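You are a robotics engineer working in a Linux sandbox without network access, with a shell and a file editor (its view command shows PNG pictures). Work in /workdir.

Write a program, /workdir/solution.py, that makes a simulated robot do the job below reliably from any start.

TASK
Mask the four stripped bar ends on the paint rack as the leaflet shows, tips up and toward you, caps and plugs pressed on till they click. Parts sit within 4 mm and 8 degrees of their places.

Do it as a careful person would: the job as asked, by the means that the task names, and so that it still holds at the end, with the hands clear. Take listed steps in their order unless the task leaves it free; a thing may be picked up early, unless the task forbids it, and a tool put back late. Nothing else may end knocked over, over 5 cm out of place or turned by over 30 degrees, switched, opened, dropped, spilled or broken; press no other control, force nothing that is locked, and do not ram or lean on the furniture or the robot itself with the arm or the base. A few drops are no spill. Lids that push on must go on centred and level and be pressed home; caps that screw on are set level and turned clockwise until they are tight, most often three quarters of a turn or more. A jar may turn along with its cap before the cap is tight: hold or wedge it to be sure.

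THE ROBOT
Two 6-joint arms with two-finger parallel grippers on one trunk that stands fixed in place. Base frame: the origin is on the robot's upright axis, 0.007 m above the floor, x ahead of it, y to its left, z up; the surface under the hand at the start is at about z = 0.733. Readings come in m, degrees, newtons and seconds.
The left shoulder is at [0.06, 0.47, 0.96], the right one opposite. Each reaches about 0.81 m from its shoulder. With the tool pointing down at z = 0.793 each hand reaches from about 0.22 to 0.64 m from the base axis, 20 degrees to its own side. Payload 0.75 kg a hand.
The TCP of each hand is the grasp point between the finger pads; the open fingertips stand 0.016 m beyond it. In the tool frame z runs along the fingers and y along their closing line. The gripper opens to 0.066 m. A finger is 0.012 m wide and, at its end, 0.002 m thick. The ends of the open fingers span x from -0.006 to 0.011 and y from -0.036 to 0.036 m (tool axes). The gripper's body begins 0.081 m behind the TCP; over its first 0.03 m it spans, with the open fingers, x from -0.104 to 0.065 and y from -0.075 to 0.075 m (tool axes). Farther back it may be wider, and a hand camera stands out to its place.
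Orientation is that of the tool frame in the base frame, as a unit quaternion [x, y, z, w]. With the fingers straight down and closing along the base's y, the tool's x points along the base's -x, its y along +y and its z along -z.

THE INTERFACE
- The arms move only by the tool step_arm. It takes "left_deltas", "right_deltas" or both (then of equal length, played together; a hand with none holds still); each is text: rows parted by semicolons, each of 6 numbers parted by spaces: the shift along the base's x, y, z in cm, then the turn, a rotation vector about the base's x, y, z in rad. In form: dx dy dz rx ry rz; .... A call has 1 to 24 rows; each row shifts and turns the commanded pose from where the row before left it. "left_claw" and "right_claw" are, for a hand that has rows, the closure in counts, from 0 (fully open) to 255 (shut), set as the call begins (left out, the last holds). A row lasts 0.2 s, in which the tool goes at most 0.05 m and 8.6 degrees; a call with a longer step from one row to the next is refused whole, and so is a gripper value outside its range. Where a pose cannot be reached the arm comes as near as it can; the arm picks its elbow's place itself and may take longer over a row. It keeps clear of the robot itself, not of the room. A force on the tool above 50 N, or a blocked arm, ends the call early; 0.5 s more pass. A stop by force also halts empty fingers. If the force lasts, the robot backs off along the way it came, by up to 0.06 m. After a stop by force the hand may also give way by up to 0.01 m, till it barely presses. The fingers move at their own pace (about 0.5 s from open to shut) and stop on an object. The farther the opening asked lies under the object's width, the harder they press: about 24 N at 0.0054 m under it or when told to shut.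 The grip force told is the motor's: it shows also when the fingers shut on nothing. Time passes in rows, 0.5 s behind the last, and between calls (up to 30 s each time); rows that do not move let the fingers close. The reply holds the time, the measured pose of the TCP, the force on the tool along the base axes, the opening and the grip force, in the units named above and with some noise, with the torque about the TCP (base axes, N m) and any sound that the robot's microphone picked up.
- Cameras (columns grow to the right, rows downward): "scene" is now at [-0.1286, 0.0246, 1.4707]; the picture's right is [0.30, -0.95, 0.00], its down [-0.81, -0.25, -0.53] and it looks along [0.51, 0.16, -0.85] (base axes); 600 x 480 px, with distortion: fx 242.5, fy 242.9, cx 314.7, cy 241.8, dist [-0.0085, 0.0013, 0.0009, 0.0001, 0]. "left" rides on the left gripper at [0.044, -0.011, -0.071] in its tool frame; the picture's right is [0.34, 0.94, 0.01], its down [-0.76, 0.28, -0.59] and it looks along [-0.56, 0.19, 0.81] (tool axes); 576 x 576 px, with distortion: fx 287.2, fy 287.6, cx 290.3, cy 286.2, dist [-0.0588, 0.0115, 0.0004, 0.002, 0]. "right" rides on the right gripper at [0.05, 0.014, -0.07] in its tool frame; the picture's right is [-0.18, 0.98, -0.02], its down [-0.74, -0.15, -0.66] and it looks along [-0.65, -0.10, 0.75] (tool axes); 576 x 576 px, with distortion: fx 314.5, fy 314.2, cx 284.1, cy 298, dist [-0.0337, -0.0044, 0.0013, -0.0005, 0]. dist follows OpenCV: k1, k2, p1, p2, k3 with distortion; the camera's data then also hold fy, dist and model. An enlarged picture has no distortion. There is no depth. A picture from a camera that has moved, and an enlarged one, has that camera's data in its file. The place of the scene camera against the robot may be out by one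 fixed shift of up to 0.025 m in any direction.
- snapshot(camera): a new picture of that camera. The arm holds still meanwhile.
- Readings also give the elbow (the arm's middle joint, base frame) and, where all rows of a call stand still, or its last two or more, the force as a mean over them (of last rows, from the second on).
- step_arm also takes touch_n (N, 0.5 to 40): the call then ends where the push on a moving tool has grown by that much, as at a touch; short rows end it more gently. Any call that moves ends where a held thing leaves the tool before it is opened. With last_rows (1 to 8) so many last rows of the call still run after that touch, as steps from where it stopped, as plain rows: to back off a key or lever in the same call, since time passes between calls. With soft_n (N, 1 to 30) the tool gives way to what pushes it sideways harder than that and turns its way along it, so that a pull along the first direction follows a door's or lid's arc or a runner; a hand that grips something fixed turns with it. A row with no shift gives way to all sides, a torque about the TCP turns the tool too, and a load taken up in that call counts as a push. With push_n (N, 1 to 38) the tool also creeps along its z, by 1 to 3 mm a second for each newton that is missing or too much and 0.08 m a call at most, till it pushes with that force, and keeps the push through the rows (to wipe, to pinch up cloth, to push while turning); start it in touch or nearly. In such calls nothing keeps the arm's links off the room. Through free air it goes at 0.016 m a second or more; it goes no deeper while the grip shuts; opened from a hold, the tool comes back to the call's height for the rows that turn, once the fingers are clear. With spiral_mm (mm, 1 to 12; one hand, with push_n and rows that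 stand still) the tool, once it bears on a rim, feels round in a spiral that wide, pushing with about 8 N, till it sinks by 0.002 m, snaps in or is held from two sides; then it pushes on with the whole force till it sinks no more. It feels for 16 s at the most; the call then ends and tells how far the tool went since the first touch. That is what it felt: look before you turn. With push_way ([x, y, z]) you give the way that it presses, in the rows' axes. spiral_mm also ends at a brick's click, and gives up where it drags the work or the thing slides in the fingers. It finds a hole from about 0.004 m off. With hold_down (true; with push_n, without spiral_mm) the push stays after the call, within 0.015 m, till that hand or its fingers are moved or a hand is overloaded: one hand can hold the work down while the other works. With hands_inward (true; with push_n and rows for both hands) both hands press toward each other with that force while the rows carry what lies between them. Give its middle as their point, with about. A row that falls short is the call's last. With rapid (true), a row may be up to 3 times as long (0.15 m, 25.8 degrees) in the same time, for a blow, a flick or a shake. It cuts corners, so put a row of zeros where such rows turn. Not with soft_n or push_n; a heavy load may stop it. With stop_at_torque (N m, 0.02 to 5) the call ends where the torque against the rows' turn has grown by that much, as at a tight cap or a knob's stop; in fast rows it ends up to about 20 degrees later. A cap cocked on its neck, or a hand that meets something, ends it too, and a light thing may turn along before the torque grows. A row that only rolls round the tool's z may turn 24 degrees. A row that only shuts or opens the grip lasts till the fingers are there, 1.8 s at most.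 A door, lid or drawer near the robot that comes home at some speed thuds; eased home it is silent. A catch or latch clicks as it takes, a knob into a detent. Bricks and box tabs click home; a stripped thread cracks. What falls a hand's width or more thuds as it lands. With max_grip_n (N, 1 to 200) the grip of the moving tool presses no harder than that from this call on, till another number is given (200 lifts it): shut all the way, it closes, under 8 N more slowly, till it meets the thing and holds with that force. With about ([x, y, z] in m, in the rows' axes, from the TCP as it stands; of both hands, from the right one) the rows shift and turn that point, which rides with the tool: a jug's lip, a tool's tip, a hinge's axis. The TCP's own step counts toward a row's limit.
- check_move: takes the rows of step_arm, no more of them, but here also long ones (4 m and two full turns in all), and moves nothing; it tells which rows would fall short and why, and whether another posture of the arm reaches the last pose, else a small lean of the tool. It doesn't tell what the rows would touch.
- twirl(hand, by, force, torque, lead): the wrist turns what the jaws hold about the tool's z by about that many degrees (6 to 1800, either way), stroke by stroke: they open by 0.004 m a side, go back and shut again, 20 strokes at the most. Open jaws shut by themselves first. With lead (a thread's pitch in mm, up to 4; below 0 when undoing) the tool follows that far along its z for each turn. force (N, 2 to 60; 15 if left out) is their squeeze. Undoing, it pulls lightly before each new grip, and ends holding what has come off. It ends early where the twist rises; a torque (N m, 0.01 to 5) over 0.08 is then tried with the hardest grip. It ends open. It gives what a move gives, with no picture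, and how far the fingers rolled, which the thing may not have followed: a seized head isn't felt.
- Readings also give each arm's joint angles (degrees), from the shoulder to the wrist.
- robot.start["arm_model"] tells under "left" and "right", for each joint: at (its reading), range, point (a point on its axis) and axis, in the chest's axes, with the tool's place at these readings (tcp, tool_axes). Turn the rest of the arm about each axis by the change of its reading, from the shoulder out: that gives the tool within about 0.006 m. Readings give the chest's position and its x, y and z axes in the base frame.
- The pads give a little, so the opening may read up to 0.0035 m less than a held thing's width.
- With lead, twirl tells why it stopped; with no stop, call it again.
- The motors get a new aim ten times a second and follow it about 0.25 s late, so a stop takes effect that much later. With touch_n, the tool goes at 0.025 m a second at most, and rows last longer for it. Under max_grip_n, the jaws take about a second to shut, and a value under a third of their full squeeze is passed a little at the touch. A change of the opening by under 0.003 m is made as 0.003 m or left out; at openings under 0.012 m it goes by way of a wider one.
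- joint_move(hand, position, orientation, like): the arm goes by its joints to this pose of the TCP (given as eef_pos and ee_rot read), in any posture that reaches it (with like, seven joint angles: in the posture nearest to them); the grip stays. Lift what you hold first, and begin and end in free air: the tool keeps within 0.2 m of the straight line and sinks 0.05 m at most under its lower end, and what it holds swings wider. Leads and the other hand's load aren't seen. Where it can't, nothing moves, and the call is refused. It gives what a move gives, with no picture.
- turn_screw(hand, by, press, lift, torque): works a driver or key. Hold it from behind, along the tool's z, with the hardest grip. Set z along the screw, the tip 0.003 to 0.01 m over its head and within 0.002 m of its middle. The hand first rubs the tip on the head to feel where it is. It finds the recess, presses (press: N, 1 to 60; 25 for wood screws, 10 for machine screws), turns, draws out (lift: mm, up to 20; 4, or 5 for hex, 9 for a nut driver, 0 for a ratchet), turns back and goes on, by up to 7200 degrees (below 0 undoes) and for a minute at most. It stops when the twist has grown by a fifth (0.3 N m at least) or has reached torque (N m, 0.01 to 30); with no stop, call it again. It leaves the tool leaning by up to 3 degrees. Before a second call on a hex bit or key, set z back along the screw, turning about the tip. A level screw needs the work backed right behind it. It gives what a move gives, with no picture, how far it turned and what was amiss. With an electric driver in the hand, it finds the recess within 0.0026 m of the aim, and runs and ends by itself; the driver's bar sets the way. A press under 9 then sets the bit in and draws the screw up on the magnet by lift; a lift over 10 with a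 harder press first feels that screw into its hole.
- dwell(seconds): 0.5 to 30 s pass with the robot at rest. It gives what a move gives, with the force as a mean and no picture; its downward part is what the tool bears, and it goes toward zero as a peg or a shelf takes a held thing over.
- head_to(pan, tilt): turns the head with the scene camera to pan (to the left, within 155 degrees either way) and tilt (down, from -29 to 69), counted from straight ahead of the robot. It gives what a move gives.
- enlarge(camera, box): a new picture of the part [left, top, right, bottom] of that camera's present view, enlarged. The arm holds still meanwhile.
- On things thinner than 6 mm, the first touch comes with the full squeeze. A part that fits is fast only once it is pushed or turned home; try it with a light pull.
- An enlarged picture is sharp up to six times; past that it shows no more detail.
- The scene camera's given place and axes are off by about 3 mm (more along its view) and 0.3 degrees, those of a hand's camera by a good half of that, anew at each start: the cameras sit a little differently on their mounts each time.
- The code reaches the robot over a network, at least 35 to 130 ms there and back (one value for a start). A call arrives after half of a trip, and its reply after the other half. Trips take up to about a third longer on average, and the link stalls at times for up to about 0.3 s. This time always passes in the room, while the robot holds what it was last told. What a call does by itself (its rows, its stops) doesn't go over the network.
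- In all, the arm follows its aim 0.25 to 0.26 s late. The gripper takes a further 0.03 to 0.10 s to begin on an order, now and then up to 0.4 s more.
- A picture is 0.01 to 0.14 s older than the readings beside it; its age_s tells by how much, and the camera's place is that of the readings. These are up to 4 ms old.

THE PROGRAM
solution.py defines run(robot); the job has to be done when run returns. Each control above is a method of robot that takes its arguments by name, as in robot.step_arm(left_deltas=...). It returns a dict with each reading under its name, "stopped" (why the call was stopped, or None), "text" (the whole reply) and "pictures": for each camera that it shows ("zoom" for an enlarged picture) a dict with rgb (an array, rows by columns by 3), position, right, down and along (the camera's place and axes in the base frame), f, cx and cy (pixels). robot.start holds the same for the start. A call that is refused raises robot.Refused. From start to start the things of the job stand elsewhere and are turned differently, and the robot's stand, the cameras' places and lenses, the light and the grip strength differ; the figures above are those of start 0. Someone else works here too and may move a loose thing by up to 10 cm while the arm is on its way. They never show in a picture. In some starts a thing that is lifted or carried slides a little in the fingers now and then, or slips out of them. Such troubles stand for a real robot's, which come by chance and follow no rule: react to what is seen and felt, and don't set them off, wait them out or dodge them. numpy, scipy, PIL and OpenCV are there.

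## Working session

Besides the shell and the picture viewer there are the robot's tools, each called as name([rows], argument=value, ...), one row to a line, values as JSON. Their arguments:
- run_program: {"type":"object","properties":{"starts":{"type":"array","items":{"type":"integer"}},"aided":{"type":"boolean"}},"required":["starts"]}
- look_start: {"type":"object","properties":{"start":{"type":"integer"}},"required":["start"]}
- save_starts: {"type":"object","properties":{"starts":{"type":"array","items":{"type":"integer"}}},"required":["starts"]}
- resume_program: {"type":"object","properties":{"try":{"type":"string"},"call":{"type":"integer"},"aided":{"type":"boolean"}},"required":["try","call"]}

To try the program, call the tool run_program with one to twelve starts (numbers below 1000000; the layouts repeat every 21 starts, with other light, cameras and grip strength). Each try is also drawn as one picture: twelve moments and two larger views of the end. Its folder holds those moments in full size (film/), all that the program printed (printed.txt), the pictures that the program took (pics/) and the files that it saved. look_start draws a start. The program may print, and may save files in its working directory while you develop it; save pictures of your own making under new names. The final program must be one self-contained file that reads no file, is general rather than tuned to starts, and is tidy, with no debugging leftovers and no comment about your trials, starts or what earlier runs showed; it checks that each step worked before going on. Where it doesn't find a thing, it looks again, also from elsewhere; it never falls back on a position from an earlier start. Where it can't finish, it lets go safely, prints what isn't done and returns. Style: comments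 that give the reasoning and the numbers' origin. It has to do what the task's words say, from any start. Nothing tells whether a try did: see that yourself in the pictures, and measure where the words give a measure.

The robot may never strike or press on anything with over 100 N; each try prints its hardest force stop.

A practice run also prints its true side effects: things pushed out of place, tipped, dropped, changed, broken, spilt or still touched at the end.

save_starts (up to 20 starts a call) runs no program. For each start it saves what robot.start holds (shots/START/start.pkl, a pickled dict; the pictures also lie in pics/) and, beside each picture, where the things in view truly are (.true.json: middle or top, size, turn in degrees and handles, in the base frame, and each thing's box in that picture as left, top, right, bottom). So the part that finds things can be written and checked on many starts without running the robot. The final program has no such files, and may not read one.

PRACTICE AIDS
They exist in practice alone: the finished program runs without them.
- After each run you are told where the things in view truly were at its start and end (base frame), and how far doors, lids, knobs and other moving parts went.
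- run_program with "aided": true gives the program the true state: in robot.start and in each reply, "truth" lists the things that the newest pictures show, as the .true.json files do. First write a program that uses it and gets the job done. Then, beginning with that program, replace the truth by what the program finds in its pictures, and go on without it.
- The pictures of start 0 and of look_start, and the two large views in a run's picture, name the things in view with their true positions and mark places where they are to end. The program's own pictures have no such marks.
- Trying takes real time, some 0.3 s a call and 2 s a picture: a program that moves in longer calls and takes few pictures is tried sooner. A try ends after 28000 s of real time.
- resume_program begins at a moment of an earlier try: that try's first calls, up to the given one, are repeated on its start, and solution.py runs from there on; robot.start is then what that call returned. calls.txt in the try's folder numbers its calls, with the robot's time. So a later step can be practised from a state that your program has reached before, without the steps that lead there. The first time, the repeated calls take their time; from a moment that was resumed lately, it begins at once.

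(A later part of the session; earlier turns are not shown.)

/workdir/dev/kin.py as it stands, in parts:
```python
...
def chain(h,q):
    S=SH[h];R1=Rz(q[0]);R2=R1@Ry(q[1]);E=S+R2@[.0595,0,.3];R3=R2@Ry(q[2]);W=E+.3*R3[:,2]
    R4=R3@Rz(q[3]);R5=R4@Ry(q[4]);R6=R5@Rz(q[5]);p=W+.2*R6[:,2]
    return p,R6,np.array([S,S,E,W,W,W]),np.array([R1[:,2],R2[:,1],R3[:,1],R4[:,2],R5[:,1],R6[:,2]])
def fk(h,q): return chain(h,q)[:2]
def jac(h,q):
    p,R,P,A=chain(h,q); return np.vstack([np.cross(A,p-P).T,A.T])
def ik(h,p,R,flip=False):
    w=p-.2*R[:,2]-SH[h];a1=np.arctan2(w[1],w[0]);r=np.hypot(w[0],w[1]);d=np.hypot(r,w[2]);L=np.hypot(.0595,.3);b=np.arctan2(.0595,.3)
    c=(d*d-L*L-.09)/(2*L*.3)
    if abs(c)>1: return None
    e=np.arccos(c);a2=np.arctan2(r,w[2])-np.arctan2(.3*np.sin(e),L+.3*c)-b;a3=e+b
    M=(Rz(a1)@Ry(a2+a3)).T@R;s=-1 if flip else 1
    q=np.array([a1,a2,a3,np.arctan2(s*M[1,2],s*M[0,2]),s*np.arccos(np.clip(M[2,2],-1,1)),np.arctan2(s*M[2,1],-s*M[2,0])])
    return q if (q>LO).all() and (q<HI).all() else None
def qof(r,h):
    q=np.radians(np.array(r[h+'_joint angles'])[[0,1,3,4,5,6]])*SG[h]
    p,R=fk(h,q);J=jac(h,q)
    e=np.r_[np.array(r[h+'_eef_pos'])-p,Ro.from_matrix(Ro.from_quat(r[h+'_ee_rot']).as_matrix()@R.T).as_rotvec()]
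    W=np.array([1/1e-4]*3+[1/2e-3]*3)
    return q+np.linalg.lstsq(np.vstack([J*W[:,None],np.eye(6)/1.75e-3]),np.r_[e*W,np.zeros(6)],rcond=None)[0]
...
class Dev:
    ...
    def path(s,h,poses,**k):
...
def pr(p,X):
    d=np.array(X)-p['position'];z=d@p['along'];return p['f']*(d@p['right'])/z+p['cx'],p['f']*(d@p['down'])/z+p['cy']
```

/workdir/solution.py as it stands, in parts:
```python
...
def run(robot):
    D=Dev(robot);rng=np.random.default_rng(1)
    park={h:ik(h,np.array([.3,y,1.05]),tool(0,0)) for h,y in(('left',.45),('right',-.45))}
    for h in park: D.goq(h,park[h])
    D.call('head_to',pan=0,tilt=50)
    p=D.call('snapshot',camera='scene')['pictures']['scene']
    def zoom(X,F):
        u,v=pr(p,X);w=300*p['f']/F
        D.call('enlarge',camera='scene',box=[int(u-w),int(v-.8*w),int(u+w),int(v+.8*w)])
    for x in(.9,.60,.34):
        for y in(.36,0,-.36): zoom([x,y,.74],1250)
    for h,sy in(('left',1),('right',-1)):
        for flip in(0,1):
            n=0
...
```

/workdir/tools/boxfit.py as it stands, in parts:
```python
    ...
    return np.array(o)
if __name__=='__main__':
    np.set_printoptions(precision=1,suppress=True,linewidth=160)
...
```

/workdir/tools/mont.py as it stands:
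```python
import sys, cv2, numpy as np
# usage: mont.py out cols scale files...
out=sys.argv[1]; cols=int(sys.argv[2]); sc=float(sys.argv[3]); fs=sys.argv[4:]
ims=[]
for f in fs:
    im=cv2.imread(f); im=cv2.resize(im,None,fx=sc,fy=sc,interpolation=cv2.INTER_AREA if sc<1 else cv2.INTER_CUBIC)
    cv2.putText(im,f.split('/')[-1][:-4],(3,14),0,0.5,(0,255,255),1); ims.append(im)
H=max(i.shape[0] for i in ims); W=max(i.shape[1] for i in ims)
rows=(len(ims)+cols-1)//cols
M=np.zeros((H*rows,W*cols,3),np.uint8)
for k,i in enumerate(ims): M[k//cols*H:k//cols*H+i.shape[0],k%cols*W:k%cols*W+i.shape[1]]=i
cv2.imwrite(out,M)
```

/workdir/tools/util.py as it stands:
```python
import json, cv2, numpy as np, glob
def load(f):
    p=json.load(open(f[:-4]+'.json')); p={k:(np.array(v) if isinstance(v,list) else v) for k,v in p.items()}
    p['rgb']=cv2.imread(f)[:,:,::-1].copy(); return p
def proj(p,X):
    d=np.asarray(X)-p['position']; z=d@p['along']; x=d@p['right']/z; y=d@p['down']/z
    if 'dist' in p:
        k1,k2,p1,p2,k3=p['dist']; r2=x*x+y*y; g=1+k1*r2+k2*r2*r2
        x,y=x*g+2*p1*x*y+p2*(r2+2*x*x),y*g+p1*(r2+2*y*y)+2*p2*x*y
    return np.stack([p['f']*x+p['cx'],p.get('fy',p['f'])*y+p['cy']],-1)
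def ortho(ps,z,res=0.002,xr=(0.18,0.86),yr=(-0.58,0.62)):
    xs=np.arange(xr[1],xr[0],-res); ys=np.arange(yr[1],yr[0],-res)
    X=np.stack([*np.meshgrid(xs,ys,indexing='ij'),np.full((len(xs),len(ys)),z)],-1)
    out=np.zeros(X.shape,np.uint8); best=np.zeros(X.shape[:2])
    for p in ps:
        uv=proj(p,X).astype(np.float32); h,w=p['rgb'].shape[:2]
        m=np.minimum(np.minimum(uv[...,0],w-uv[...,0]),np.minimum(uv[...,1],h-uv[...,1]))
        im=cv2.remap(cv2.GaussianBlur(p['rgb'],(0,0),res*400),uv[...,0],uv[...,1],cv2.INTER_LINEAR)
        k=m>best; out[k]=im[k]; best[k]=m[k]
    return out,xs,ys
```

run_program(starts=[4,7])

```text
start 4: the program ran to its end; ended at 536 s after 244 calls; force stops 0; side effects: none; picture: runs/006_start4/film.png
truly, at the start (base frame, m): wooden spindle middle [0.466, 0.162, 0.776], turned -73.0 degrees; masking collar middle [0.412, -0.039, 0.746], turned -91.0 degrees; stripped bar end middle [0.576, 0.122, 0.762], turned 152.0 degrees; wooden spindle middle [0.402, 0.171, 0.776], turned 76.0 degrees; masking collar middle [0.48, -0.042, 0.746], turned -133.0 degrees; stripped bar end middle [0.563, 0.028, 0.762], turned 155.0 degrees; wooden spindle middle [0.427, -0.416, 0.776], turned -24.0 degrees; masking collar middle [0.438, -0.229, 0.746], turned 1.0 degrees; stripped bar end middle [0.492, -0.294, 0.762], turned 180.0 degrees; wooden spindle middle [0.426, -0.184, 0.776], turned 21.0 degrees; masking collar middle [0.407, -0.143, 0.746], turned -55.0 degrees; stripped bar end middle [0.472, -0.375, 0.762], turned 166.0 degrees; masking cap middle [0.472, -0.118, 0.749], turned 96.0 degrees; masking plug middle [0.354, 0.044, 0.759], turned 128.0 degrees; masking cap middle [0.314, -0.299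, 0.749], turned 33.0 degrees; masking plug middle [0.338, 0.002, 0.759], turned -89.0 degrees
truly, at the end (base frame, m): wooden spindle middle [0.466, 0.162, 0.776], turned -73.0 degrees; masking collar middle [0.412, -0.039, 0.746], turned -91.0 degrees; stripped bar end middle [0.576, 0.122, 0.762], turned 152.0 degrees; wooden spindle middle [0.402, 0.171, 0.776], turned 76.0 degrees; masking collar middle [0.48, -0.042, 0.746], turned -133.0 degrees; stripped bar end middle [0.563, 0.028, 0.762], turned 155.0 degrees; wooden spindle middle [0.427, -0.416, 0.776], turned -24.0 degrees; masking collar middle [0.438, -0.229, 0.746], turned 1.0 degrees; stripped bar end middle [0.492, -0.294, 0.762], turned 180.0 degrees; wooden spindle middle [0.426, -0.184, 0.776], turned 21.0 degrees; masking collar middle [0.407, -0.143, 0.746], turned -55.0 degrees; stripped bar end middle [0.472, -0.375, 0.762], turned 166.0 degrees; masking cap middle [0.472, -0.118, 0.749], turned 96.0 degrees; masking plug middle [0.354, 0.044, 0.759], turned 128.0 degrees; masking cap middle [0.314, -0.299, 0.749], turned 33.0 degrees; masking plug middle [0.338, 0.002, 0.759], turned -89.0 degrees

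start 7: the program ran to its end; ended at 547 s after 244 calls; force stops 0; side effects: none; picture: runs/006_start7/film.png
truly, at the start (base frame, m): wooden spindle middle [0.446, 0.133, 0.769], turned 172.0 degrees; masking collar middle [0.394, -0.039, 0.738], turned -133.0 degrees; stripped bar end middle [0.314, -0.099, 0.754], turned 98.0 degrees; wooden spindle middle [0.652, 0.055, 0.769], turned 56.0 degrees; masking collar middle [0.337, 0.265, 0.738], turned -100.0 degrees; stripped bar end middle [0.557, 0.158, 0.754], turned -175.0 degrees; wooden spindle middle [0.536, 0.111, 0.769], turned -53.0 degrees; masking collar middle [0.415, -0.191, 0.738], turned 60.0 degrees; stripped bar end middle [0.557, -0.19, 0.754], turned 176.0 degrees; wooden spindle middle [0.502, -0.325, 0.769], turned 131.0 degrees; masking collar middle [0.459, -0.092, 0.738], turned 178.0 degrees; stripped bar end middle [0.54, -0.247, 0.754], turned 179.0 degrees; masking cap middle [0.477, 0.015, 0.741], turned -145.0 degrees; masking plug middle [0.494, 0.221, 0.752], turned -68.0 degrees; masking cap middle [0.369, 0.186, 0.741], turned -124.0 degrees; masking plug middle [0.54, 0.219, 0.752], turned 116.0 degrees
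truly, at the end (base frame, m): wooden spindle middle [0.446, 0.133, 0.769], turned 172.0 degrees; masking collar middle [0.394, -0.039, 0.738], turned -133.0 degrees; stripped bar end middle [0.314, -0.099, 0.754], turned 98.0 degrees; wooden spindle middle [0.652, 0.055, 0.769], turned 56.0 degrees; masking collar middle [0.337, 0.265, 0.738], turned -100.0 degrees; stripped bar end middle [0.557, 0.158, 0.754], turned -175.0 degrees; wooden spindle middle [0.536, 0.111, 0.769], turned -53.0 degrees; masking collar middle [0.415, -0.191, 0.738], turned 60.0 degrees; stripped bar end middle [0.557, -0.19, 0.754], turned 176.0 degrees; wooden spindle middle [0.502, -0.325, 0.769], turned 131.0 degrees; masking collar middle [0.459, -0.092, 0.738], turned 178.0 degrees; stripped bar end middle [0.54, -0.247, 0.754], turned 179.0 degrees; masking cap middle [0.477, 0.015, 0.741], turned -145.0 degrees; masking plug middle [0.494, 0.221, 0.752], turned -68.0 degrees; masking cap middle [0.369, 0.186, 0.741], turned -124.0 degrees; masking plug middle [0.54, 0.219, 0.752], turned 116.0 degrees
```

```bash
cd /workdir; for s in 4 7; do cp -r runs/006_start$s/pics data/cal$s; cp runs/006_start$s/log.pkl data/cal$s/; done; ls -la --time-style=full-iso runs/006_start4 runs/006_start7 | grep -v '^d'; ls data/cal4/*.png | wc -l; ls data/cal4/*zoom.png | tr '\n' ' '; python3 tools/mont.py tmp/a.png 2 1 $(ls data/cal4/*zoom.png | sed -n 10,13p);  python3 tools/mont.py tmp/b.png 4 0.6 $(ls data/cal4/*left.png | sed -n '3p;6p;9p;12p;28p;31p;34p;44p')
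```

```text
runs/006_start4:
total 1592
-rw-r--r--  1 agent agent    4951 1970-01-01 00:00:00.000000000 +0000 calls.txt
-rw-r--r--  1 agent agent 1195567 1970-01-01 00:00:00.000000000 +0000 film.png
-rw-r--r--  1 agent agent  391825 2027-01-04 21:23:00.255382996 +0000 log.pkl
-rw-r--r--  1 agent agent       0 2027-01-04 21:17:23.656350432 +0000 printed.txt
-rw-r--r--  1 agent agent    5094 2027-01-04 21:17:23.389343321 +0000 solution.py

runs/006_start7:
total 1532
-rw-r--r--  1 agent agent    4950 1970-01-01 00:00:00.000000000 +0000 calls.txt
-rw-r--r--  1 agent agent 1134269 1970-01-01 00:00:00.000000000 +0000 film.png
-rw-r--r--  1 agent agent  390915 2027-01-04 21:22:54.328722537 +0000 log.pkl
-rw-r--r--  1 agent agent       0 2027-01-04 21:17:23.349044468 +0000 printed.txt
-rw-r--r--  1 agent agent    5094 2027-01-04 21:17:23.077050378 +0000 solution.py
107
data/cal4/010_zoom.png data/cal4/011_zoom.png data/cal4/012_zoom.png data/cal4/013_zoom.png data/cal4/014_zoom.png data/cal4/015_zoom.png data/cal4/016_zoom.png data/cal4/017_zoom.png data/cal4/018_zoom.png data/cal4/150_zoom.png data/cal4/152_zoom.png data/cal4/158_zoom.png data/cal4/160_zoom.png data/cal4/275_zoom.png data/cal4/277_zoom.png data/cal4/281_zoom.png data/cal4/284_zoom.png 
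```

View /workdir/tmp/a.png

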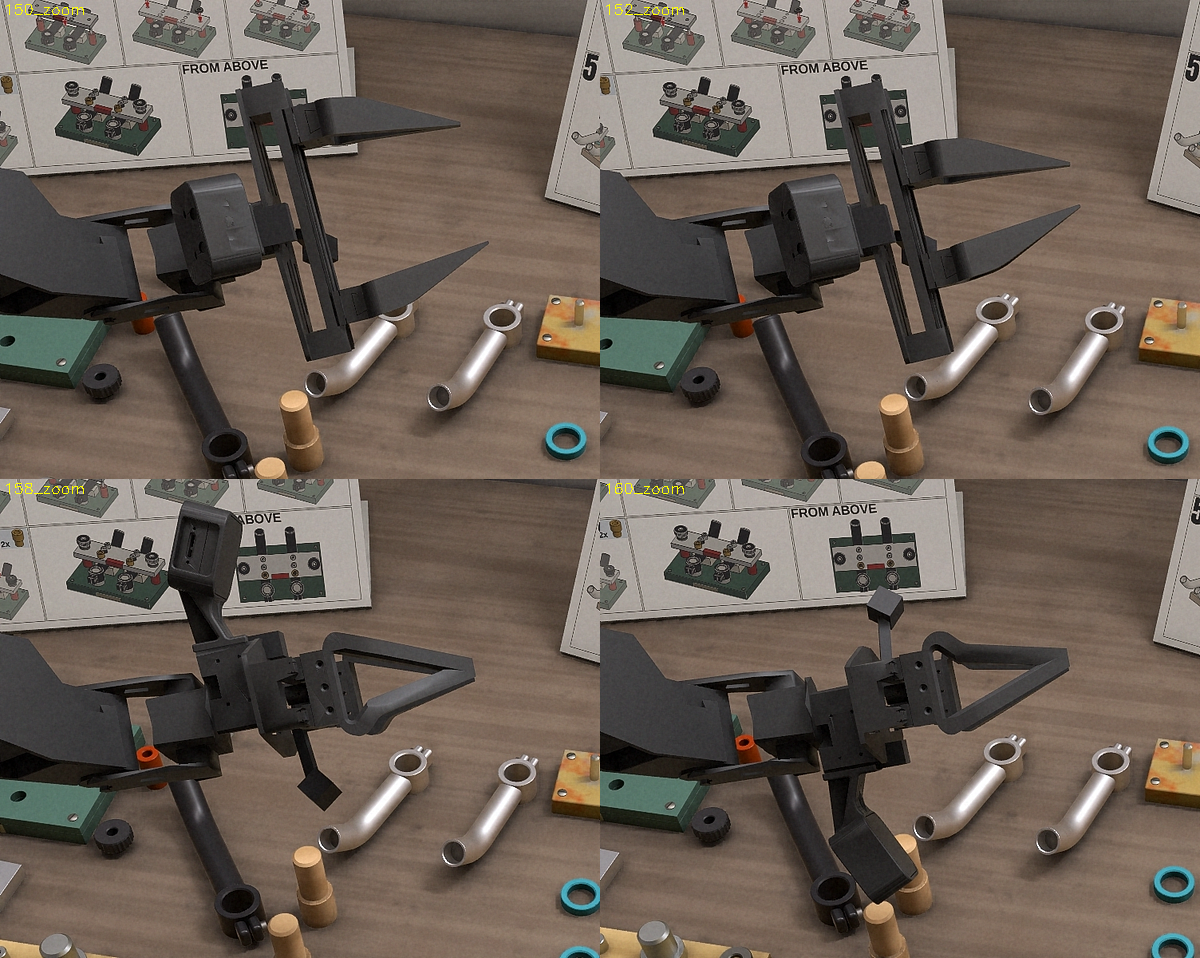

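View /workdir/tmp/b.png

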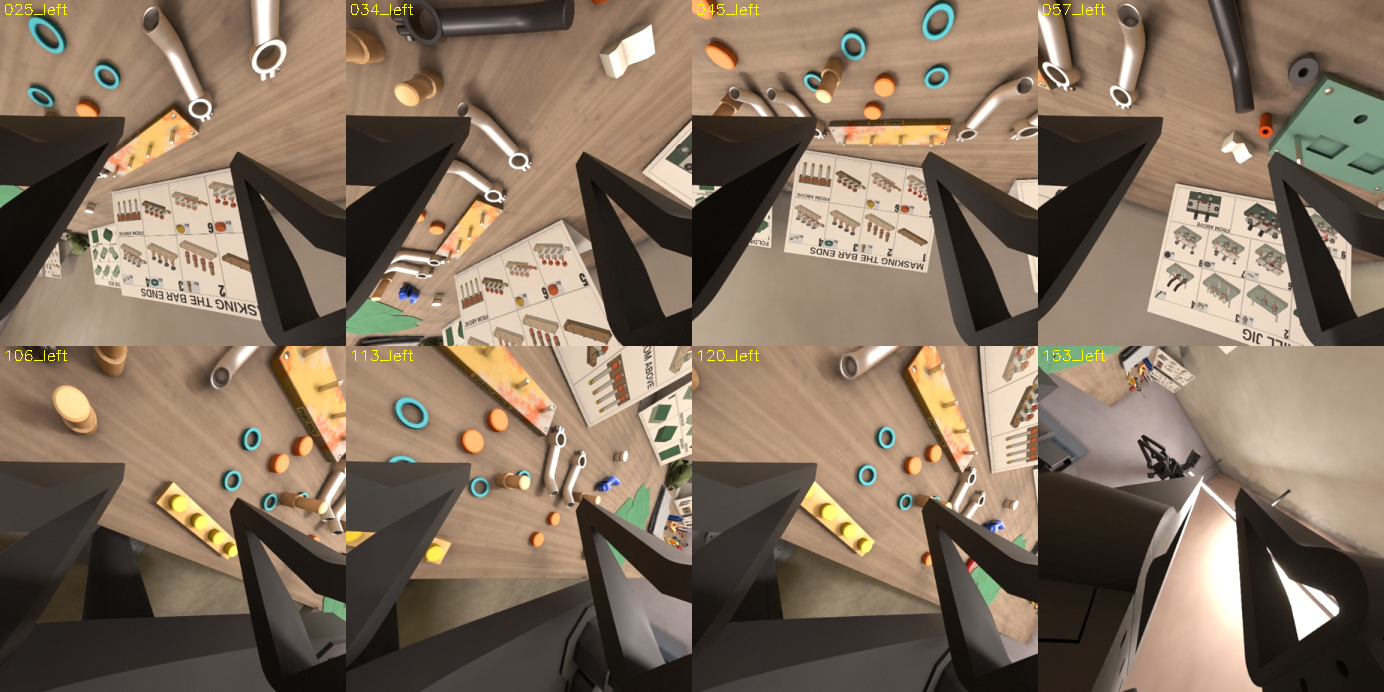

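```bash
cd /workdir; cat > tools/sfm.py <<'EOF'
import sys,pickle,os; sys.path.insert(0,'dev')
from util import *
from kin import *
import scipy.sparse as sp, scipy.sparse.linalg as spl
def norm(p,uv):
    K=np.array([[p['f'],0,p['cx']],[0,p.get('fy',p['f']),p['cy']],[0,0,1]])
    return cv2.undistortPoints(uv.reshape(-1,1,2).astype(float),K,np.array(p.get('dist',np.zeros(5)),float)).reshape(-1,2)
def pics(d):
    log=pickle.load(open(d+'/log.pkl','rb')); fs=[f for f in sorted(glob.glob(d+'/*.png')) if '/000_' not in f]
    out=[];k=0
    for name,a,r in log:
        if 'clock' in r: last=r
        if name in('snapshot','enlarge'):
            p=load(fs[k]);p['file']=fs[k];k+=1;p['cam']=a['camera'];p['r']=last;p['kind']=name;out.append(p)
    return out
def main(d):
    P=pics(d); Z=[p for p in P if p['kind']=='enlarge'][:9]; 
    H=[p for p in P if p['cam']!='scene' and p['r'][p['cam']+'_grip_width']>.06]
    P=Z+H; sift=cv2.SIFT_create(contrastThreshold=.012,enable_precise_upscale=True,nfeatures=2500)
    masks={h:(cv2.erode((np.percentile([p['rgb'].mean(2) for p in H if p['cam']==h],75,axis=0)>105).astype(np.uint8),np.ones((15,15)))) for h in('left','right')}
    for p in P:
        kp,de=sift.detectAndCompute(cv2.cvtColor(p['rgb'],cv2.COLOR_RGB2GRAY),masks.get(p['cam']))
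        p['xy']=norm(p,np.array([k.pt for k in kp]));p['de']=np.sqrt(de/de.sum(1,keepdims=True))
        p['R']=Ro.from_matrix(np.c_[p['right'],p['down'],p['along']]).as_matrix()
    off=np.cumsum([0]+[len(p['xy']) for p in P]);par=np.arange(off[-1])
    def find(a):
        while par[a]!=a: par[a]=par[par[a]];a=par[a]
        return a
    for i in range(len(P)):
        for j in range(max(i+1,9),len(P)):
            a,b=P[i],P[j];S=a['de']@b['de'].T;m=S.argmax(1);ar=np.arange(len(m));s1=S[ar,m];mut=S.argmax(0)[m]==ar;S[ar,m]=0;s2=S.max(1)
            ok=mut&(np.sqrt(np.maximum(1-s1,0))<.8*np.sqrt(1-s2));I=ar[ok];J=m[ok]
            ra=np.c_[a['xy'][I],np.ones(len(I))]@a['R'].T;rb=np.c_[b['xy'][J],np.ones(len(I))]@b['R'].T
            ra/=np.linalg.norm(ra,axis=1)[:,None];rb/=np.linalg.norm(rb,axis=1)[:,None];t=b['position']-a['position'];t/=np.linalg.norm(t)
            ok=np.abs(np.cross(ra,rb)@t)<.15;I=I[ok];J=J[ok]
            if len(I)<14: continue
            E,inl=cv2.findEssentialMat(a['xy'][I],b['xy'][J],np.eye(3),cv2.RANSAC,.99,.003,300)
            if inl is None or inl.sum()<14: continue
            for x,y in zip(I[inl[:,0]>0],J[inl[:,0]>0]): par[find(off[i]+x)]=find(off[j]+y)
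    tr={}
    for i,p in enumerate(P):
        for k in range(len(p['xy'])): tr.setdefault(find(off[i]+k),[]).append((i,k))
    tr=[t for t in tr.values() if len(t)>=3 and len(set(i for i,k in t))==len(t)]
    C=np.array([p['position'] for p in P]);R=np.array([p['R'] for p in P]);C0=C.copy();R0=R.copy()
    def tri(tr):
        X=[];keep=[]
        for t in tr:
            I=[i for i,k in t];d=np.array([R[i]@np.r_[P[i]['xy'][k],1] for i,k in t]);d/=np.linalg.norm(d,axis=1)[:,None]
            M=np.eye(3)-d[:,:,None]*d[:,None,:];A=M.sum(0)
            if np.linalg.eigvalsh(A)[0]<.02: continue
            x=np.linalg.solve(A,np.einsum('nij,nj->i',M,C[I]));v=x-C[I];z=(v*d).sum(1)
            if z.min()>.05 and (z/np.linalg.norm(v,axis=1)).min()>np.cos(tol): X.append(x);keep.append(t)
        return np.array(X),keep
    for tol,sigs in((.15,[.03]*4+[.01]*4+[.003]*5),(.02,[.002]*6),(.006,[.001]*8)):
        X,T=tri(tr);ci=np.array([i for t in T for i,k in t]);pi=np.array([n for n,t in enumerate(T) for _ in t]);ob=np.array([P[i]['xy'][k] for t in T for i,k in t]);n=len(ci);N=len(P)
        wt=np.where(ci<9,2.5,1)
        for sg in sigs:
            v=X[pi]-C[ci];c=np.einsum('nji,nj->ni',R[ci],v);r=(c[:,:2]/c[:,2:]-ob)
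            Jp=np.zeros((n,2,3));Jp[:,0,0]=Jp[:,1,1]=1/c[:,2];Jp[:,:,2]=-c[:,:2]/c[:,2:]**2;JX=Jp@R[ci].transpose(0,2,1);JR=np.cross(JX,v[:,None,:])
            w=wt/.001/np.sqrt(1+((r*wt[:,None])**2).sum(1)/sg**2)
            V=np.concatenate([-JX,JR,JX],2)*w[:,None,None];col=np.concatenate([6*ci[:,None]+np.arange(6),6*N+3*pi[:,None]+np.arange(3)],1)
            J=sp.csr_matrix((V.ravel(),(np.repeat(np.arange(2*n),9),np.repeat(col[:,None,:],2,1).ravel())),shape=(2*n,6*N+3*len(X)))
            pw=np.tile([1/.01]*3+[1/.06]*3,N);e=np.c_[C-C0,Ro.from_matrix(R@R0.transpose(0,2,1)).as_rotvec()].ravel()
            Hs=J.T@J+sp.diags(np.r_[pw**2,np.full(3*len(X),100.)]);g=J.T@(r*w[:,None]).ravel();g[:6*N]+=pw**2*e
            K=sp.hstack([sp.kron(sp.eye(8,9)-sp.eye(8,9,1),sp.eye(6))*1e5,sp.csr_matrix((48,Hs.shape[0]-54))]);Hs=(Hs+K.T@K).tocsc();g+=K.T@(K@np.r_[e,np.zeros(3*len(X))])
            B=Hs[6*N:,6*N:].tobsr((3,3));Bi=sp.bsr_matrix((np.linalg.inv(B.data),B.indices,B.indptr));W=Hs[:6*N,6*N:];WB=W@Bi
            Sx=(Hs[:6*N,:6*N]-WB@W.T).toarray();dc=-np.linalg.solve(Sx,g[:6*N]-WB@g[6*N:]);dx=-Bi@(g[6*N:]+W.T@dc)
            dc=dc.reshape(-1,6);C=C+dc[:,:3];R=Ro.from_rotvec(dc[:,3:]).as_matrix()@R;X=X+dx.reshape(-1,3)
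        print(tol,len(X),n,np.median(np.abs(r))*280)
    cnt=np.bincount(ci,minlength=N);print(cnt)
    pickle.dump(dict(C=C,R=R,C0=C0,R0=R0,X=X,cnt=cnt,S=Sx,cam=[p['cam'] for p in P],r=[p['r'] for p in P],file=[p['file'] for p in P]),open(d+'/sfm.pkl','wb'))
if __name__=='__main__': main(sys.argv[1])
EOF
time (python3 tools/sfm.py data/cal4 & python3 tools/sfm.py data/cal7; wait)
```

```text
0.15 3397 20814 0.19337611656986164
0.02 3125 19190 0.1701478754594199
0.006 2665 15697 0.12459522992701033
[ 93 240 166 100 133 138  33  47  25 117 292 210 168 217 114 381 277 247
 134 131 180 240 199 261 313 186 126 236 241 154 188 241 244  89  60  79
  66  70 169  30 122 164  62 133 156 110 162 147 179  89 111 163 289 174
 151 222 159 244 147 152 209 237 200 264 200 120 163 244 111 194 259 147
 167 222 220 153  80 125 236 200 175 144 216 117 151 201 157 149 168 138
  96 215 248]
0.15 3733 22450 0.18886382202976892
0.02 3415 20525 0.16617853155155515
0.006 2945 17245 0.12465357309054496
[163 150 206  83 126 112  33  45   9 302 313 249 177 237 139 250 262 270
 216 275 274 255 276 222 236 226 344 293 246 240 211 241 212  97  55  99
  89  87 215  50 224 220 100 151 182  61 222 185 202 124 118 227 327 286
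 124 323 321 254 123 165 213 303 238 374 334 283 120 219  60 305 323 274
 258 185 262  53  39  72 203 210  93  87 169  73  81 135  66 102 109 108
  57 158 155]
real	3m6.492s
user	5m43.881s
sys	0m3.159s
```

```bash
cd /workdir; cat > tools/errfit.py <<'EOF'
import sys,pickle; sys.path.insert(0,'dev')
from kin import *
from scipy.optimize import least_squares
np.set_printoptions(precision=2,suppress=True,linewidth=170)
def grav(h,q):
    p,R,P,A=chain(h,q);S,E,W=P[0],P[2],P[3]
    ms=[(1,.93,S+(E-S)*.68),(2,.23+.22,E+(W-E)*.55),(4,.085,W+.045*R[:,2]),(5,.42+.17,W+.115*R[:,2]-.012*R[:,0])]
    return np.array([sum(np.cross(c-P[j],[0,0,-9.81*m])@A[j] for k,m,c in ms if k>=j) for j in range(6)])
def data(d):
    D=pickle.load(open(d+'/sfm.pkl','rb'));out=[]
    for i,h in enumerate(D['cam']):
        if h=='scene' or D['cnt'][i]<50: continue
        r=D['r'][i];q=qof(r,h);p,R,P,A=chain(h,q);tau=jac(h,q).T@np.r_[r[h+'_ft_force'],r[h+'_ft_torque']]
        out.append(dict(h=h,q=q,tau=tau,g=grav(h,q),C=D['C'][i],R=D['R'][i],tc=R.T@(D['C0'][i]-p),Rc=R.T@D['R0'][i]))
    return out
def fit(O,feat,nf,show=False):
    def res(x,joint=False):
        Rg=Ro.from_rotvec(x[3:6]).as_matrix();o=[]
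        for s in O:
            y=x[7:].reshape(2,-1)[int(s['h']=='right')]
            q=s['q']+y[:6]+feat(s,y[12:]);p,R=fk(s['h'],q);C=p+R@(s['tc']+y[6:9]);Rc=R@Ro.from_rotvec(y[9:12]).as_matrix()@s['Rc']
            c0=np.array([.45,0,.9]);Ct=c0+x[:3]+(1+x[6])*Rg@(s['C']-c0)
            e=np.r_[Ct-C,Ro.from_matrix(Rg@s['R']@Rc.T).as_rotvec()]
            if joint: e=np.linalg.solve(jac(s['h'],q),np.r_[e[:3]+np.cross(e[3:],p-C),e[3:]])
            o.append(e)
        o=np.array(o)
        return o if joint else np.r_[(o*[1e3,1e3,1e3,400,400,400]).ravel(),x*3,(x[7:].reshape(2,-1)[:,6:12]*[300,300,300,200,200,200]).ravel()]
    r=least_squares(res,np.zeros(7+2*(12+nf)),method='lm');e=r.fun[:6*len(O)].reshape(-1,6)
    print(' rms mm',e[:,:3].std(0),'deg',np.degrees(e[:,3:].std(0)/400),'joint',np.degrees(res(r.x,True).std(0)))
    if show:
        print('  glob',r.x[:3]*1e3,np.degrees(r.x[3:6]),r.x[6])
        for y in r.x[7:].reshape(2,-1): print('  off',np.degrees(y[:6]),'cam',y[6:9]*1e3,np.degrees(y[9:12]),'\n    feat',np.degrees(y[12:]))
    return np.degrees(res(r.x,True))
if __name__=='__main__':
  for d in sys.argv[1:]:
    O=data(d)
    print('offsets');fit(O,lambda s,y:0,0,1)
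    print('grav');fit(O,lambda s,y:y*s['g'],6,1)
    print('grav+fric');fit(O,lambda s,y:y[:6]*s['g']+y[6:]*s['tau'],12)
    print('grav+sign');fit(O,lambda s,y:y[:6]*s['g']+y[6:]*np.tanh(s['g']/.05),12,1)
    print('grav+ecc');fit(O,lambda s,y:y[:6]*s['g']+y[6:12]*np.sin(s['q'])+y[12:]*np.cos(s['q']),18,1)
EOF
export OMP_NUM_THREADS=1; python3 tools/errfit.py data/cal4 data/cal7
```

```text
offsets
 rms mm [0.45 0.37 0.39] deg [0.06 0.08 0.03] joint [0.07 0.09 0.2  0.25 0.18 0.27]
  glob [-0.    1.58  3.81] [ 0.39 -1.27  0.55] -0.0007399442446875381
  off [-0.67  0.03 -0.24  2.5   0.54 -1.78] cam [-0.67  1.28 -1.35] [ 0.06  0.06 -0.01] 
    feat []
  off [ 0.5  -0.12 -0.12 -0.91 -0.4  -0.78] cam [-2.23  0.41 -0.84] [ 0.18 -0.06 -0.01] 
    feat []
grav
 rms mm [0.43 0.36 0.4 ] deg [0.06 0.08 0.03] joint [0.07 0.09 0.19 0.26 0.18 0.28]
  glob [-0.05  1.47  4.01] [ 0.38 -1.28  0.54] -0.0005334500404628044
  off [-0.68 -0.02  0.09  2.49  0.56 -1.78] cam [-0.65  1.29 -1.43] [ 0.06  0.06 -0.01] 
    feat [ 0.    0.01 -0.13  0.05  0.    0.92]
  off [ 0.5  -0.29  0.2  -0.92 -0.42 -0.77] cam [-2.21  0.39 -0.81] [ 0.18 -0.05 -0.01] 
    feat [ 0.    0.02 -0.11  0.05  0.22 -0.16]
grav+fric
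 rms mm [0.42 0.35 0.39] deg [0.06 0.08 0.03] joint [0.07 0.09 0.18 0.26 0.18 0.28]
grav+sign
 rms mm [0.43 0.36 0.39] deg [0.06 0.08 0.03] joint [0.07 0.09 0.18 0.26 0.17 0.28]
  glob [-0.11  1.46  3.99] [ 0.38 -1.27  0.54] -0.0005265964084090617
  off [-0.68 -0.01  0.05  2.49 -0.31 -1.78] cam [-0.65  1.3  -1.44] [ 0.06  0.06 -0.01] 
    feat [ 0.    0.01 -0.13  0.02 -0.06 -1.89  0.   -0.01  0.05  0.    0.88  0.15]
  off [ 0.51 -0.15  0.12 -0.92  0.91 -0.76] cam [-2.21  0.4  -0.8 ] [ 0.17 -0.05 -0.01] 
    feat [ 0.    0.02 -0.12 -0.6   0.4  -2.28  0.   -0.15  0.12  0.08 -1.4   0.12]
grav+ecc
 rms mm [0.39 0.31 0.36] deg [0.05 0.07 0.04] joint [0.07 0.08 0.16 0.25 0.16 0.27]
  glob [0.42 1.64 4.26] [ 0.38 -1.3   0.55] 0.0010610252815883901
  off [-1.01 -0.18 -0.62  2.32  0.37 -1.7 ] cam [-0.65  1.28 -1.29] [ 0.06  0.03 -0.01] 
    feat [ 0.    0.03  0.11  0.57  0.12  0.09 -0.24  0.17 -0.01  0.26  0.36 -0.04  0.33 -0.05 -0.36  0.17 -0.03 -0.03]
  off [ 0.3  -0.33 -0.58 -0.59 -0.23 -0.82] cam [-2.14  0.46 -0.81] [ 0.17 -0.09 -0.01] 
    feat [ 0.   -0.01  0.12  0.08  0.86  0.38  0.17  0.51 -0.   -0.07  0.12 -0.03  0.08  0.06 -0.45 -0.34 -0.54  0.01]
offsets
 rms mm [0.58 0.31 0.32] deg [0.07 0.12 0.04] joint [0.07 0.12 0.27 0.18 0.24 0.17]
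  glob [ 2.27  0.19 -0.43] [-0.5  -0.46  0.65] -0.00015965832499250832
  off [ 0.68  0.15  0.19 -2.22 -1.27  1.09] cam [-1.23  1.08 -0.73] [ 0.08  0.05 -0.  ] 
    feat []
  off [ 0.43  0.37 -0.25 -1.4  -0.4  -1.47] cam [ 0.77  0.14 -0.85] [0.05 0.01 0.  ] 
    feat []
grav
 rms mm [0.57 0.32 0.31] deg [0.06 0.12 0.04] joint [0.07 0.12 0.27 0.18 0.24 0.16]
  glob [ 2.19 -0.01 -0.25] [-0.51 -0.47  0.63] -0.0002856192476115984
  off [ 0.66  0.12  0.18 -2.22 -1.33  1.07] cam [-1.23  1.08 -0.61] [ 0.08  0.06 -0.  ] 
    feat [ 0.    0.   -0.   -0.18  0.29  1.91]
  off [ 0.43  0.23 -0.46 -1.43 -0.37 -1.45] cam [ 0.72  0.13 -0.64] [ 0.04  0.01 -0.  ] 
    feat [ 0.    0.01  0.1   0.2  -0.04 -0.59]
grav+fric
 rms mm [0.57 0.3  0.31] deg [0.06 0.12 0.04] joint [0.07 0.12 0.26 0.18 0.23 0.17]
grav+sign
 rms mm [0.57 0.32 0.31] deg [0.06 0.12 0.04] joint [0.07 0.12 0.27 0.18 0.23 0.16]
  glob [ 2.17 -0.03 -0.26] [-0.51 -0.47  0.64] -0.00028406694235579054
  off [ 0.66  0.06  0.1  -2.22  1.03  1.07] cam [-1.23  1.08 -0.61] [ 0.08  0.06 -0.  ] 
    feat [ 0.    0.   -0.01 -0.3   0.44  1.18  0.    0.06  0.1   0.02 -2.41  0.04]
  off [ 0.43  0.12 -0.23 -1.43 -0.59 -1.45] cam [ 0.72  0.13 -0.66] [0.04 0.01 0.  ] 
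    feat [ 0.    0.01  0.1  -0.22 -0.07  2.54  0.    0.12 -0.23  0.05  0.23 -0.16]
grav+ecc
 rms mm [0.54 0.32 0.3 ] deg [0.06 0.11 0.04] joint [0.07 0.12 0.27 0.18 0.23 0.17]
  glob [ 1.96  0.15 -0.49] [-0.5  -0.46  0.64] -0.0007898725335193261
  off [ 0.36  0.04  0.78 -1.83 -0.96  1.1 ] cam [-1.21  1.05 -0.58] [ 0.07  0.1  -0.  ] 
    feat [ 0.    0.08 -0.21 -0.83  0.06  1.48 -0.18 -0.67  0.08 -0.38 -0.49 -0.    0.23 -0.17  0.27 -0.4  -0.04 -0.06]
  off [ 0.18  0.14 -0.52 -1.75 -0.39 -1.4 ] cam [ 0.72  0.12 -0.52] [ 0.04  0.03 -0.  ] 
    feat [ 0.   -0.09  0.22 -0.36 -0.24  0.47  0.15  0.59 -0.23 -0.2  -0.07  0.05  0.24  0.45  0.06  0.33  0.1  -0.04]
```

```bash
cd /workdir; export OMP_NUM_THREADS=1; cat > /tmp/e.py <<'EOF'
import sys; sys.path.insert(0,'tools')
from errfit import *
for d in('data/cal4','data/cal7'):
    O=data(d);E=fit(O,lambda s,y:0,0)
    # residual as camera-frame twist
    T=[]
    for s,e in zip(O,E):
        p,R=fk(s['h'],s['q']);t=jac(s['h'],s['q'])@np.radians(e);T.append(np.r_[R.T@t[:3]*1e3,np.degrees(R.T@t[3:])])
    T=np.array(T);print(T.std(0),np.median(np.abs(T),0)*1.48)
    print(T[:,4]);print(T[:,0])
# stiffness: commanded pose vs torque
for d in('data/cal4','data/cal7'):
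  log=pickle.load(open(d+'/log.pkl','rb'))
  for h in('left','right'):
    r=log[0][2];p=np.array(r[h+'_eef_pos']);R=Ro.from_quat(r[h+'_ee_rot']).as_matrix();EE=[];TT=[];G=[];DP=[]
    for n,a,r in log[1:]:
        if h+'_deltas' not in a: continue
        for row in a[h+'_deltas'].split(';'):
            v=np.array(row.split(),float);p=p+v[:3]/100;R=Ro.from_rotvec(v[3:]).as_matrix()@R
        q=qof(r,h);qc=ik(h,p,R,q[4]<0)
        if qc is None: continue
        DP.append(np.r_[(p-r[h+'_eef_pos'])*1e3,np.degrees((Ro.from_matrix(R)*Ro.from_quat(r[h+'_ee_rot']).inv()).as_rotvec())])
        EE.append(qc-q);TT.append(jac(h,q).T@np.r_[r[h+'_ft_force'],r[h+'_ft_torque']]);G.append(grav(h,q))
    EE=np.array(EE)[:42];TT=np.array(TT)[:42];G=np.array(G)[:42]
    if h=='left' and '4' in d: print(np.c_[np.array(DP)[:42],TT][::3])
    for j in range(6):
        A=np.c_[EE[:,j],G[:,j],np.ones(len(G))];c=np.linalg.lstsq(A,TT[:,j],rcond=1e-6)[0];print(h,j,c,'res',(A@c-TT[:,j]).std().round(3),'tau',np.percentile(TT[:,j],[5,25,75,95]))
EOF
python3 /tmp/e.py
```

```text
 rms mm [0.45 0.37 0.39] deg [0.06 0.08 0.03] joint [0.07 0.09 0.2  0.25 0.18 0.27]
[0.43 0.3  0.33 0.06 0.08 0.04] [0.32 0.27 0.3  0.07 0.05 0.04]
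[-0.04 -0.02  0.01 -0.08 -0.   -0.11  0.04  0.06  0.04  0.01 -0.01  0.03  0.07 -0.05 -0.03  0.02  0.05  0.03 -0.03  0.01  0.01  0.    0.04 -0.03  0.15 -0.25  0.04  0.03
  0.03 -0.02 -0.13 -0.12 -0.03  0.1   0.    0.02  0.19  0.01 -0.04  0.01 -0.04  0.04 -0.02 -0.04 -0.06 -0.09  0.04  0.    0.   -0.04 -0.07 -0.02  0.01 -0.01 -0.06  0.
 -0.   -0.04  0.03  0.05 -0.02 -0.03  0.01 -0.02  0.09 -0.01  0.24 -0.14 -0.01 -0.02 -0.14  0.02 -0.01  0.29 -0.09  0.09 -0.09  0.08 -0.01  0.2   0.07 -0.08 -0.12]
[ 0.51 -0.14 -0.17 -0.13  0.13  0.48 -0.02 -0.37 -0.1  -0.03  0.22  0.22 -0.44  0.22 -0.59  0.11 -0.26  0.39 -0.16 -0.3   0.53  0.14  0.09 -0.39 -1.11  1.58 -0.19  0.25
  0.03  0.37  0.54 -0.02  0.12 -0.82 -0.   -0.08 -0.55  0.07  0.1   0.04 -0.03 -0.23  0.11  0.44  0.    0.18  0.01 -0.47  0.48 -0.46  0.4   0.13  0.37  0.14  0.44  0.05
 -0.59  0.02 -0.14 -0.77 -0.01  0.2   0.03  0.14 -0.03  0.36 -0.79  0.95 -0.28 -0.11  0.54  0.42  0.17 -1.01  0.06 -0.66  0.57 -0.11  0.27 -0.92 -0.5   0.17  0.04]
 rms mm [0.58 0.31 0.32] deg [0.07 0.12 0.04] joint [0.07 0.12 0.27 0.18 0.24 0.17]
[0.46 0.3  0.25 0.07 0.11 0.06] [0.27 0.23 0.26 0.05 0.06 0.06]
[ 0.08 -0.04  0.02  0.02 -0.12 -0.01 -0.02 -0.06  0.04 -0.09  0.04  0.06  0.07  0.03  0.03 -0.06  0.06  0.08  0.02 -0.07  0.04  0.06 -0.06  0.04 -0.03  0.81 -0.03 -0.12
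 -0.04 -0.11 -0.02  0.01 -0.1  -0.07 -0.01 -0.19 -0.05 -0.02 -0.09 -0.07 -0.08  0.04 -0.05 -0.01 -0.02  0.07  0.03  0.01 -0.01  0.04  0.03 -0.08 -0.03 -0.04  0.02  0.1
  0.01 -0.04  0.   -0.03 -0.04 -0.07 -0.06 -0.01  0.    0.05 -0.03 -0.14  0.07 -0.02  0.02 -0.1   0.04  0.11 -0.07  0.04 -0.03  0.06  0.04 -0.01  0.09 -0.02  0.02]
[ 0.07 -0.05  0.1   0.21 -0.23 -0.11 -0.04  0.72  0.01 -0.26 -0.33 -0.21 -0.08 -0.31  0.16 -0.41  0.35 -0.11  0.16 -0.53 -0.33 -0.47 -0.4   0.04  0.39 -3.2   0.42 -0.06
 -0.14  0.32  0.57  0.46  0.03  0.25  0.39  0.56  0.88  0.41 -0.17  0.28  0.38  0.01  0.56  0.31 -0.08  0.36  0.02  0.04 -0.25  0.07 -0.07 -0.14 -0.22  0.06 -0.35 -0.05
  0.04  0.08  0.02 -0.01  0.15  0.13  0.28 -0.19  0.16 -0.04 -0.15  0.17 -0.29 -0.61 -0.3   0.34 -0.04 -0.18 -0.47  0.18 -0.15  0.19 -0.18  0.17 -0.02  0.14  0.31]
[[-2.95  3.64  3.15 -0.44 -1.11  0.09 -0.31 -0.69 -5.22 -0.12 -3.39 -0.05]
 [ 6.16 -2.19 -6.35  0.45  0.06  0.08  0.63  0.79  4.75 -0.03  3.08 -0.01]
 [ 1.41 -0.43  6.94  0.09 -2.24  0.52  0.12 -0.4  -5.1  -0.1  -3.16 -0.03]
 [ 0.89  0.24 -5.19  0.55 -1.89  0.59 -0.24  3.01  6.63  0.    5.25  0.03]
 [-0.03  2.83  1.37  0.47 -1.77  0.58 -0.72  0.1  -4.44 -0.24 -3.31 -0.  ]
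 [-0.93  2.1   5.89 -0.16 -1.02  0.52 -0.42  0.6  -3.55 -0.03 -3.1   0.04]
 [ 2.09  0.96 -3.54 -0.24 -1.98  0.78 -1.81  3.55  6.41  0.02  6.02  0.01]
 [-0.53 -1.44  4.1  -0.37 -1.38  0.26  0.31  0.43 -3.96  0.18 -2.27 -0.05]
 [ 2.23  2.68  7.31  0.08 -1.96  0.2  -0.17  0.15 -4.76 -0.28 -3.06 -0.11]
 [ 1.69  2.74 15.2   0.05 -3.09  0.74 -1.04 -0.57 -5.62 -0.11 -4.18  0.03]
 [ 3.01  1.19  6.73 -0.85 -1.    0.64 -1.14  0.26 -4.65 -0.23 -2.89 -0.01]
 [ 1.76  3.41 -0.16  0.27 -1.43  0.73 -0.56  0.14 -4.16 -0.31 -2.3  -0.04]
 [ 1.73  1.4   3.03  0.23 -1.64  0.16  0.1   0.86 -3.73 -0.15 -2.95 -0.1 ]
 [ 0.44  0.92 -3.95 -1.87 -2.23 -0.49 -1.08  0.38 -3.43  0.19 -1.61  0.01]]
left 0 [-31.7    0.    -0.41] res 0.66 tau [-1.13 -0.67  0.14  0.88]
left 1 [21.1   0.52 -1.64] res 0.773 tau [-0.38  0.1   1.99  3.  ]
left 2 [-23.76  23.39 -64.44] res 3.883 tau [-5.23 -4.44  5.84  6.41]
left 3 [ 2.38  0.64 -0.1 ] res 0.131 tau [-0.25 -0.14  0.07  0.2 ]
left 4 [-13.55  12.01  -2.73] res 3.381 tau [-3.74 -2.94  3.76  5.25]
left 5 [ 0.31 -0.68  0.01] res 0.045 tau [-0.1  -0.01  0.03  0.07]
right 0 [-8.13  0.   -0.16] res 0.624 tau [-1.32 -0.57  0.26  0.75]
right 1 [23.1   0.58 -1.69] res 1.303 tau [-0.74 -0.14  1.97  3.98]
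right 2 [-91.35  11.88 -31.75] res 4.452 tau [-6.   -4.58  5.54  7.2 ]
right 3 [-2.47  0.55  0.06] res 0.17 tau [-0.2  -0.06  0.19  0.31]
right 4 [28.59 -4.01  1.92] res 3.164 tau [-4.23 -2.61  3.38  5.  ]
right 5 [ 0.23  0.37 -0.01] res 0.037 tau [-0.06 -0.04  0.02  0.06]
left 0 [-47.29   0.    -0.33] res 0.644 tau [-1.24 -0.56  0.46  1.03]
left 1 [38.39  0.54 -1.64] res 0.756 tau [-0.46 -0.09  2.08  3.21]
left 2 [-47.78  21.17 -58.41] res 3.729 tau [-4.95 -4.45  5.77  6.69]
left 3 [ 1.5   0.75 -0.02] res 0.178 tau [-0.26 -0.12  0.14  0.37]
left 4 [ 1.81 10.39 -1.93] res 3.255 tau [-3.46 -2.75  3.6   5.12]
left 5 [-0.12 -0.54 -0.  ] res 0.049 tau [-0.08 -0.03  0.03  0.07]
right 0 [-31.17   0.     0.08] res 0.59 tau [-1.11 -0.51  0.3   0.96]
right 1 [22.22  0.44 -1.01] res 1.122 tau [-0.27  0.17  2.21  3.66]
right 2 [-95.21   9.3  -25.2 ] res 4.222 tau [-5.32 -4.67  5.57  7.04]
right 3 [-1.85  0.7   0.05] res 0.196 tau [-0.3  -0.03  0.18  0.41]
right 4 [35.19 -1.29  1.43] res 3.25 tau [-4.06 -2.73  3.56  5.01]
right 5 [ 0.28  0.56 -0.  ] res 0.053 tau [-0.09 -0.04  0.04  0.08]
```

```bash
cd /workdir; export OMP_NUM_THREADS=1; cat > /tmp/e.py <<'EOF'
import sys; sys.path.insert(0,'tools')
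from errfit import *
for d in('data/cal4','data/cal7'):
  log=pickle.load(open(d+'/log.pkl','rb'))
  for h in('left','right'):
    r=log[0][2];p=np.array(r[h+'_eef_pos']);R=Ro.from_quat(r[h+'_ee_rot']).as_matrix();EE=[];SS=[];G=[];q0=qof(r,h);Q=[]
    for n,a,r in log[1:]:
        if h+'_deltas' not in a: continue
        for row in a[h+'_deltas'].split(';'):
            v=np.array(row.split(),float);p=p+v[:3]/100;R=Ro.from_rotvec(v[3:]).as_matrix()@R
        q=qof(r,h);qc=ik(h,p,R,q[4]<0)
        if qc is None: continue
        EE.append(np.degrees(qc-q));SS.append(np.sign(q-q0));G.append(grav(h,q));q0=q;Q.append(np.degrees(q))
    EE=np.array(EE)[:42];SS=np.array(SS)[:42];G=np.array(G)[:42];Q=np.array(Q)[:42]
    if h=='left' and '4' in d: print(np.c_[EE,SS,Q.round()][:16])
    o=''
    for j in range(6):
        A=np.c_[SS[:,j],G[:,j],np.ones(len(G))];c=np.linalg.lstsq(A,EE[:,j],rcond=1e-6)[0];o+=f"{c} {(A@c-EE[:,j]).std():.2f} | "
    print(o)
EOF
python3 /tmp/e.py
```

```text
[[  0.1   -1.73   1.79   0.21  -1.23   0.01   1.    -1.     1.    -1.    -1.     1.   -33.    12.    78.    -0.    92.   -33.  ]
 [ -0.25  -1.12   2.32   0.93  -1.93  -0.19   1.    -1.     1.    -1.    -1.     1.    -8.   -17.   107.    -1.    90.    -9.  ]
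 [ -0.87  -1.05   2.24   0.99  -1.9   -0.76   1.    -1.     1.    -1.    -1.     1.    -4.   -21.   112.    -1.    90.    -4.  ]
 [ -0.15   1.76  -1.23   0.66  -0.3   -0.64  -1.     1.    -1.     1.    -1.    -1.   -25.    13.   106.     7.    52.   -39.  ]
 [ -0.7    0.6   -0.05   1.47  -1.35  -0.79  -1.     1.    -1.    -1.     1.     1.   -34.    40.    58.   -10.    65.    23.  ]
 [ -0.7   -0.38   1.34   1.43  -2.16  -0.59  -1.     1.    -1.    -1.     1.     1.   -36.    48.    45.   -14.    68.    38.  ]
 [ -0.56  -1.3    0.71   1.58  -1.19  -1.7    1.    -1.     1.     1.    -1.    -1.   -34.    21.    92.    -1.    63.    -1.  ]
 [ -0.61  -0.94   0.65   1.69  -1.17  -2.05   1.    -1.     1.     1.    -1.    -1.   -34.    17.    99.    -0.    62.    -6.  ]
 [ -0.83  -0.66   2.37   1.27  -3.44  -0.79  -1.     1.    -1.    -1.     1.     1.   -53.    35.    62.    -6.    68.    60.  ]
 [ -0.44  -1.28   3.45   1.44  -3.59  -1.07   1.     1.    -1.     1.     1.    -1.   -27.    46.    45.    -1.    84.    57.  ]
 [ -0.65  -2.24   2.19   0.97  -3.45  -0.76  -1.    -1.     1.    -1.    -1.     1.   -42.    23.    88.   -10.    57.    65.  ]
 [ -0.88  -1.79   2.2    1.23  -3.98  -1.1   -1.    -1.     1.    -1.    -1.     1.   -47.    14.   104.   -13.    47.    69.  ]
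 [ -0.49  -0.95   1.12   1.87  -1.07  -1.94   1.    -1.     1.     1.     1.    -1.   -38.     5.   109.     4.    61.     8.  ]
 [ -0.62   0.68   0.1    1.39  -0.57  -1.61  -1.     1.    -1.     1.     1.    -1.   -55.    29.    71.    10.    62.   -17.  ]
 [ -0.39   0.61  -0.46   0.91  -0.06  -1.05  -1.     1.    -1.     1.     1.    -1.   -64.    43.    50.    14.    62.   -31.  ]
 [ -0.2   -1.22   0.79   0.75  -0.33  -1.     1.    -1.     1.    -1.     1.     1.   -46.    20.    87.     3.    67.   -30.  ]]
[ 0.17  0.   -0.36] 0.32 | [ 1.07 -0.4   1.71] 0.65 | [ 0.3   1.43 -2.9 ] 1.30 | [0.46 1.01 1.43] 1.23 | [ 0.04  1.3  -2.02] 1.36 | [  0.37 -90.97  -1.14] 1.16 | 
[0.08 0.   0.08] 0.20 | [ 1.17 -0.58  2.08] 0.73 | [ 0.76  3.37 -8.76] 1.24 | [ 0.14  3.09 -0.45] 0.67 | [ 0.21 -4.53  0.03] 1.35 | [-0.03 -7.67  0.46] 0.69 | 
[ 0.15  0.   -0.27] 0.25 | [ 0.96 -0.31  1.27] 0.42 | [ 0.27 -0.87  2.58] 0.87 | [0.44 0.83 1.09] 1.05 | [ 0.18  0.2  -1.01] 1.09 | [  0.26 -75.35  -0.94] 0.99 | 
[0.09 0.   0.36] 0.26 | [ 1.36 -0.39  1.59] 0.61 | [ 0.95  2.17 -5.8 ] 1.25 | [ 0.19  2.39 -0.73] 0.85 | [ 0.26 -4.6  -0.1 ] 1.47 | [0.06 4.74 0.76] 0.92 | 
```

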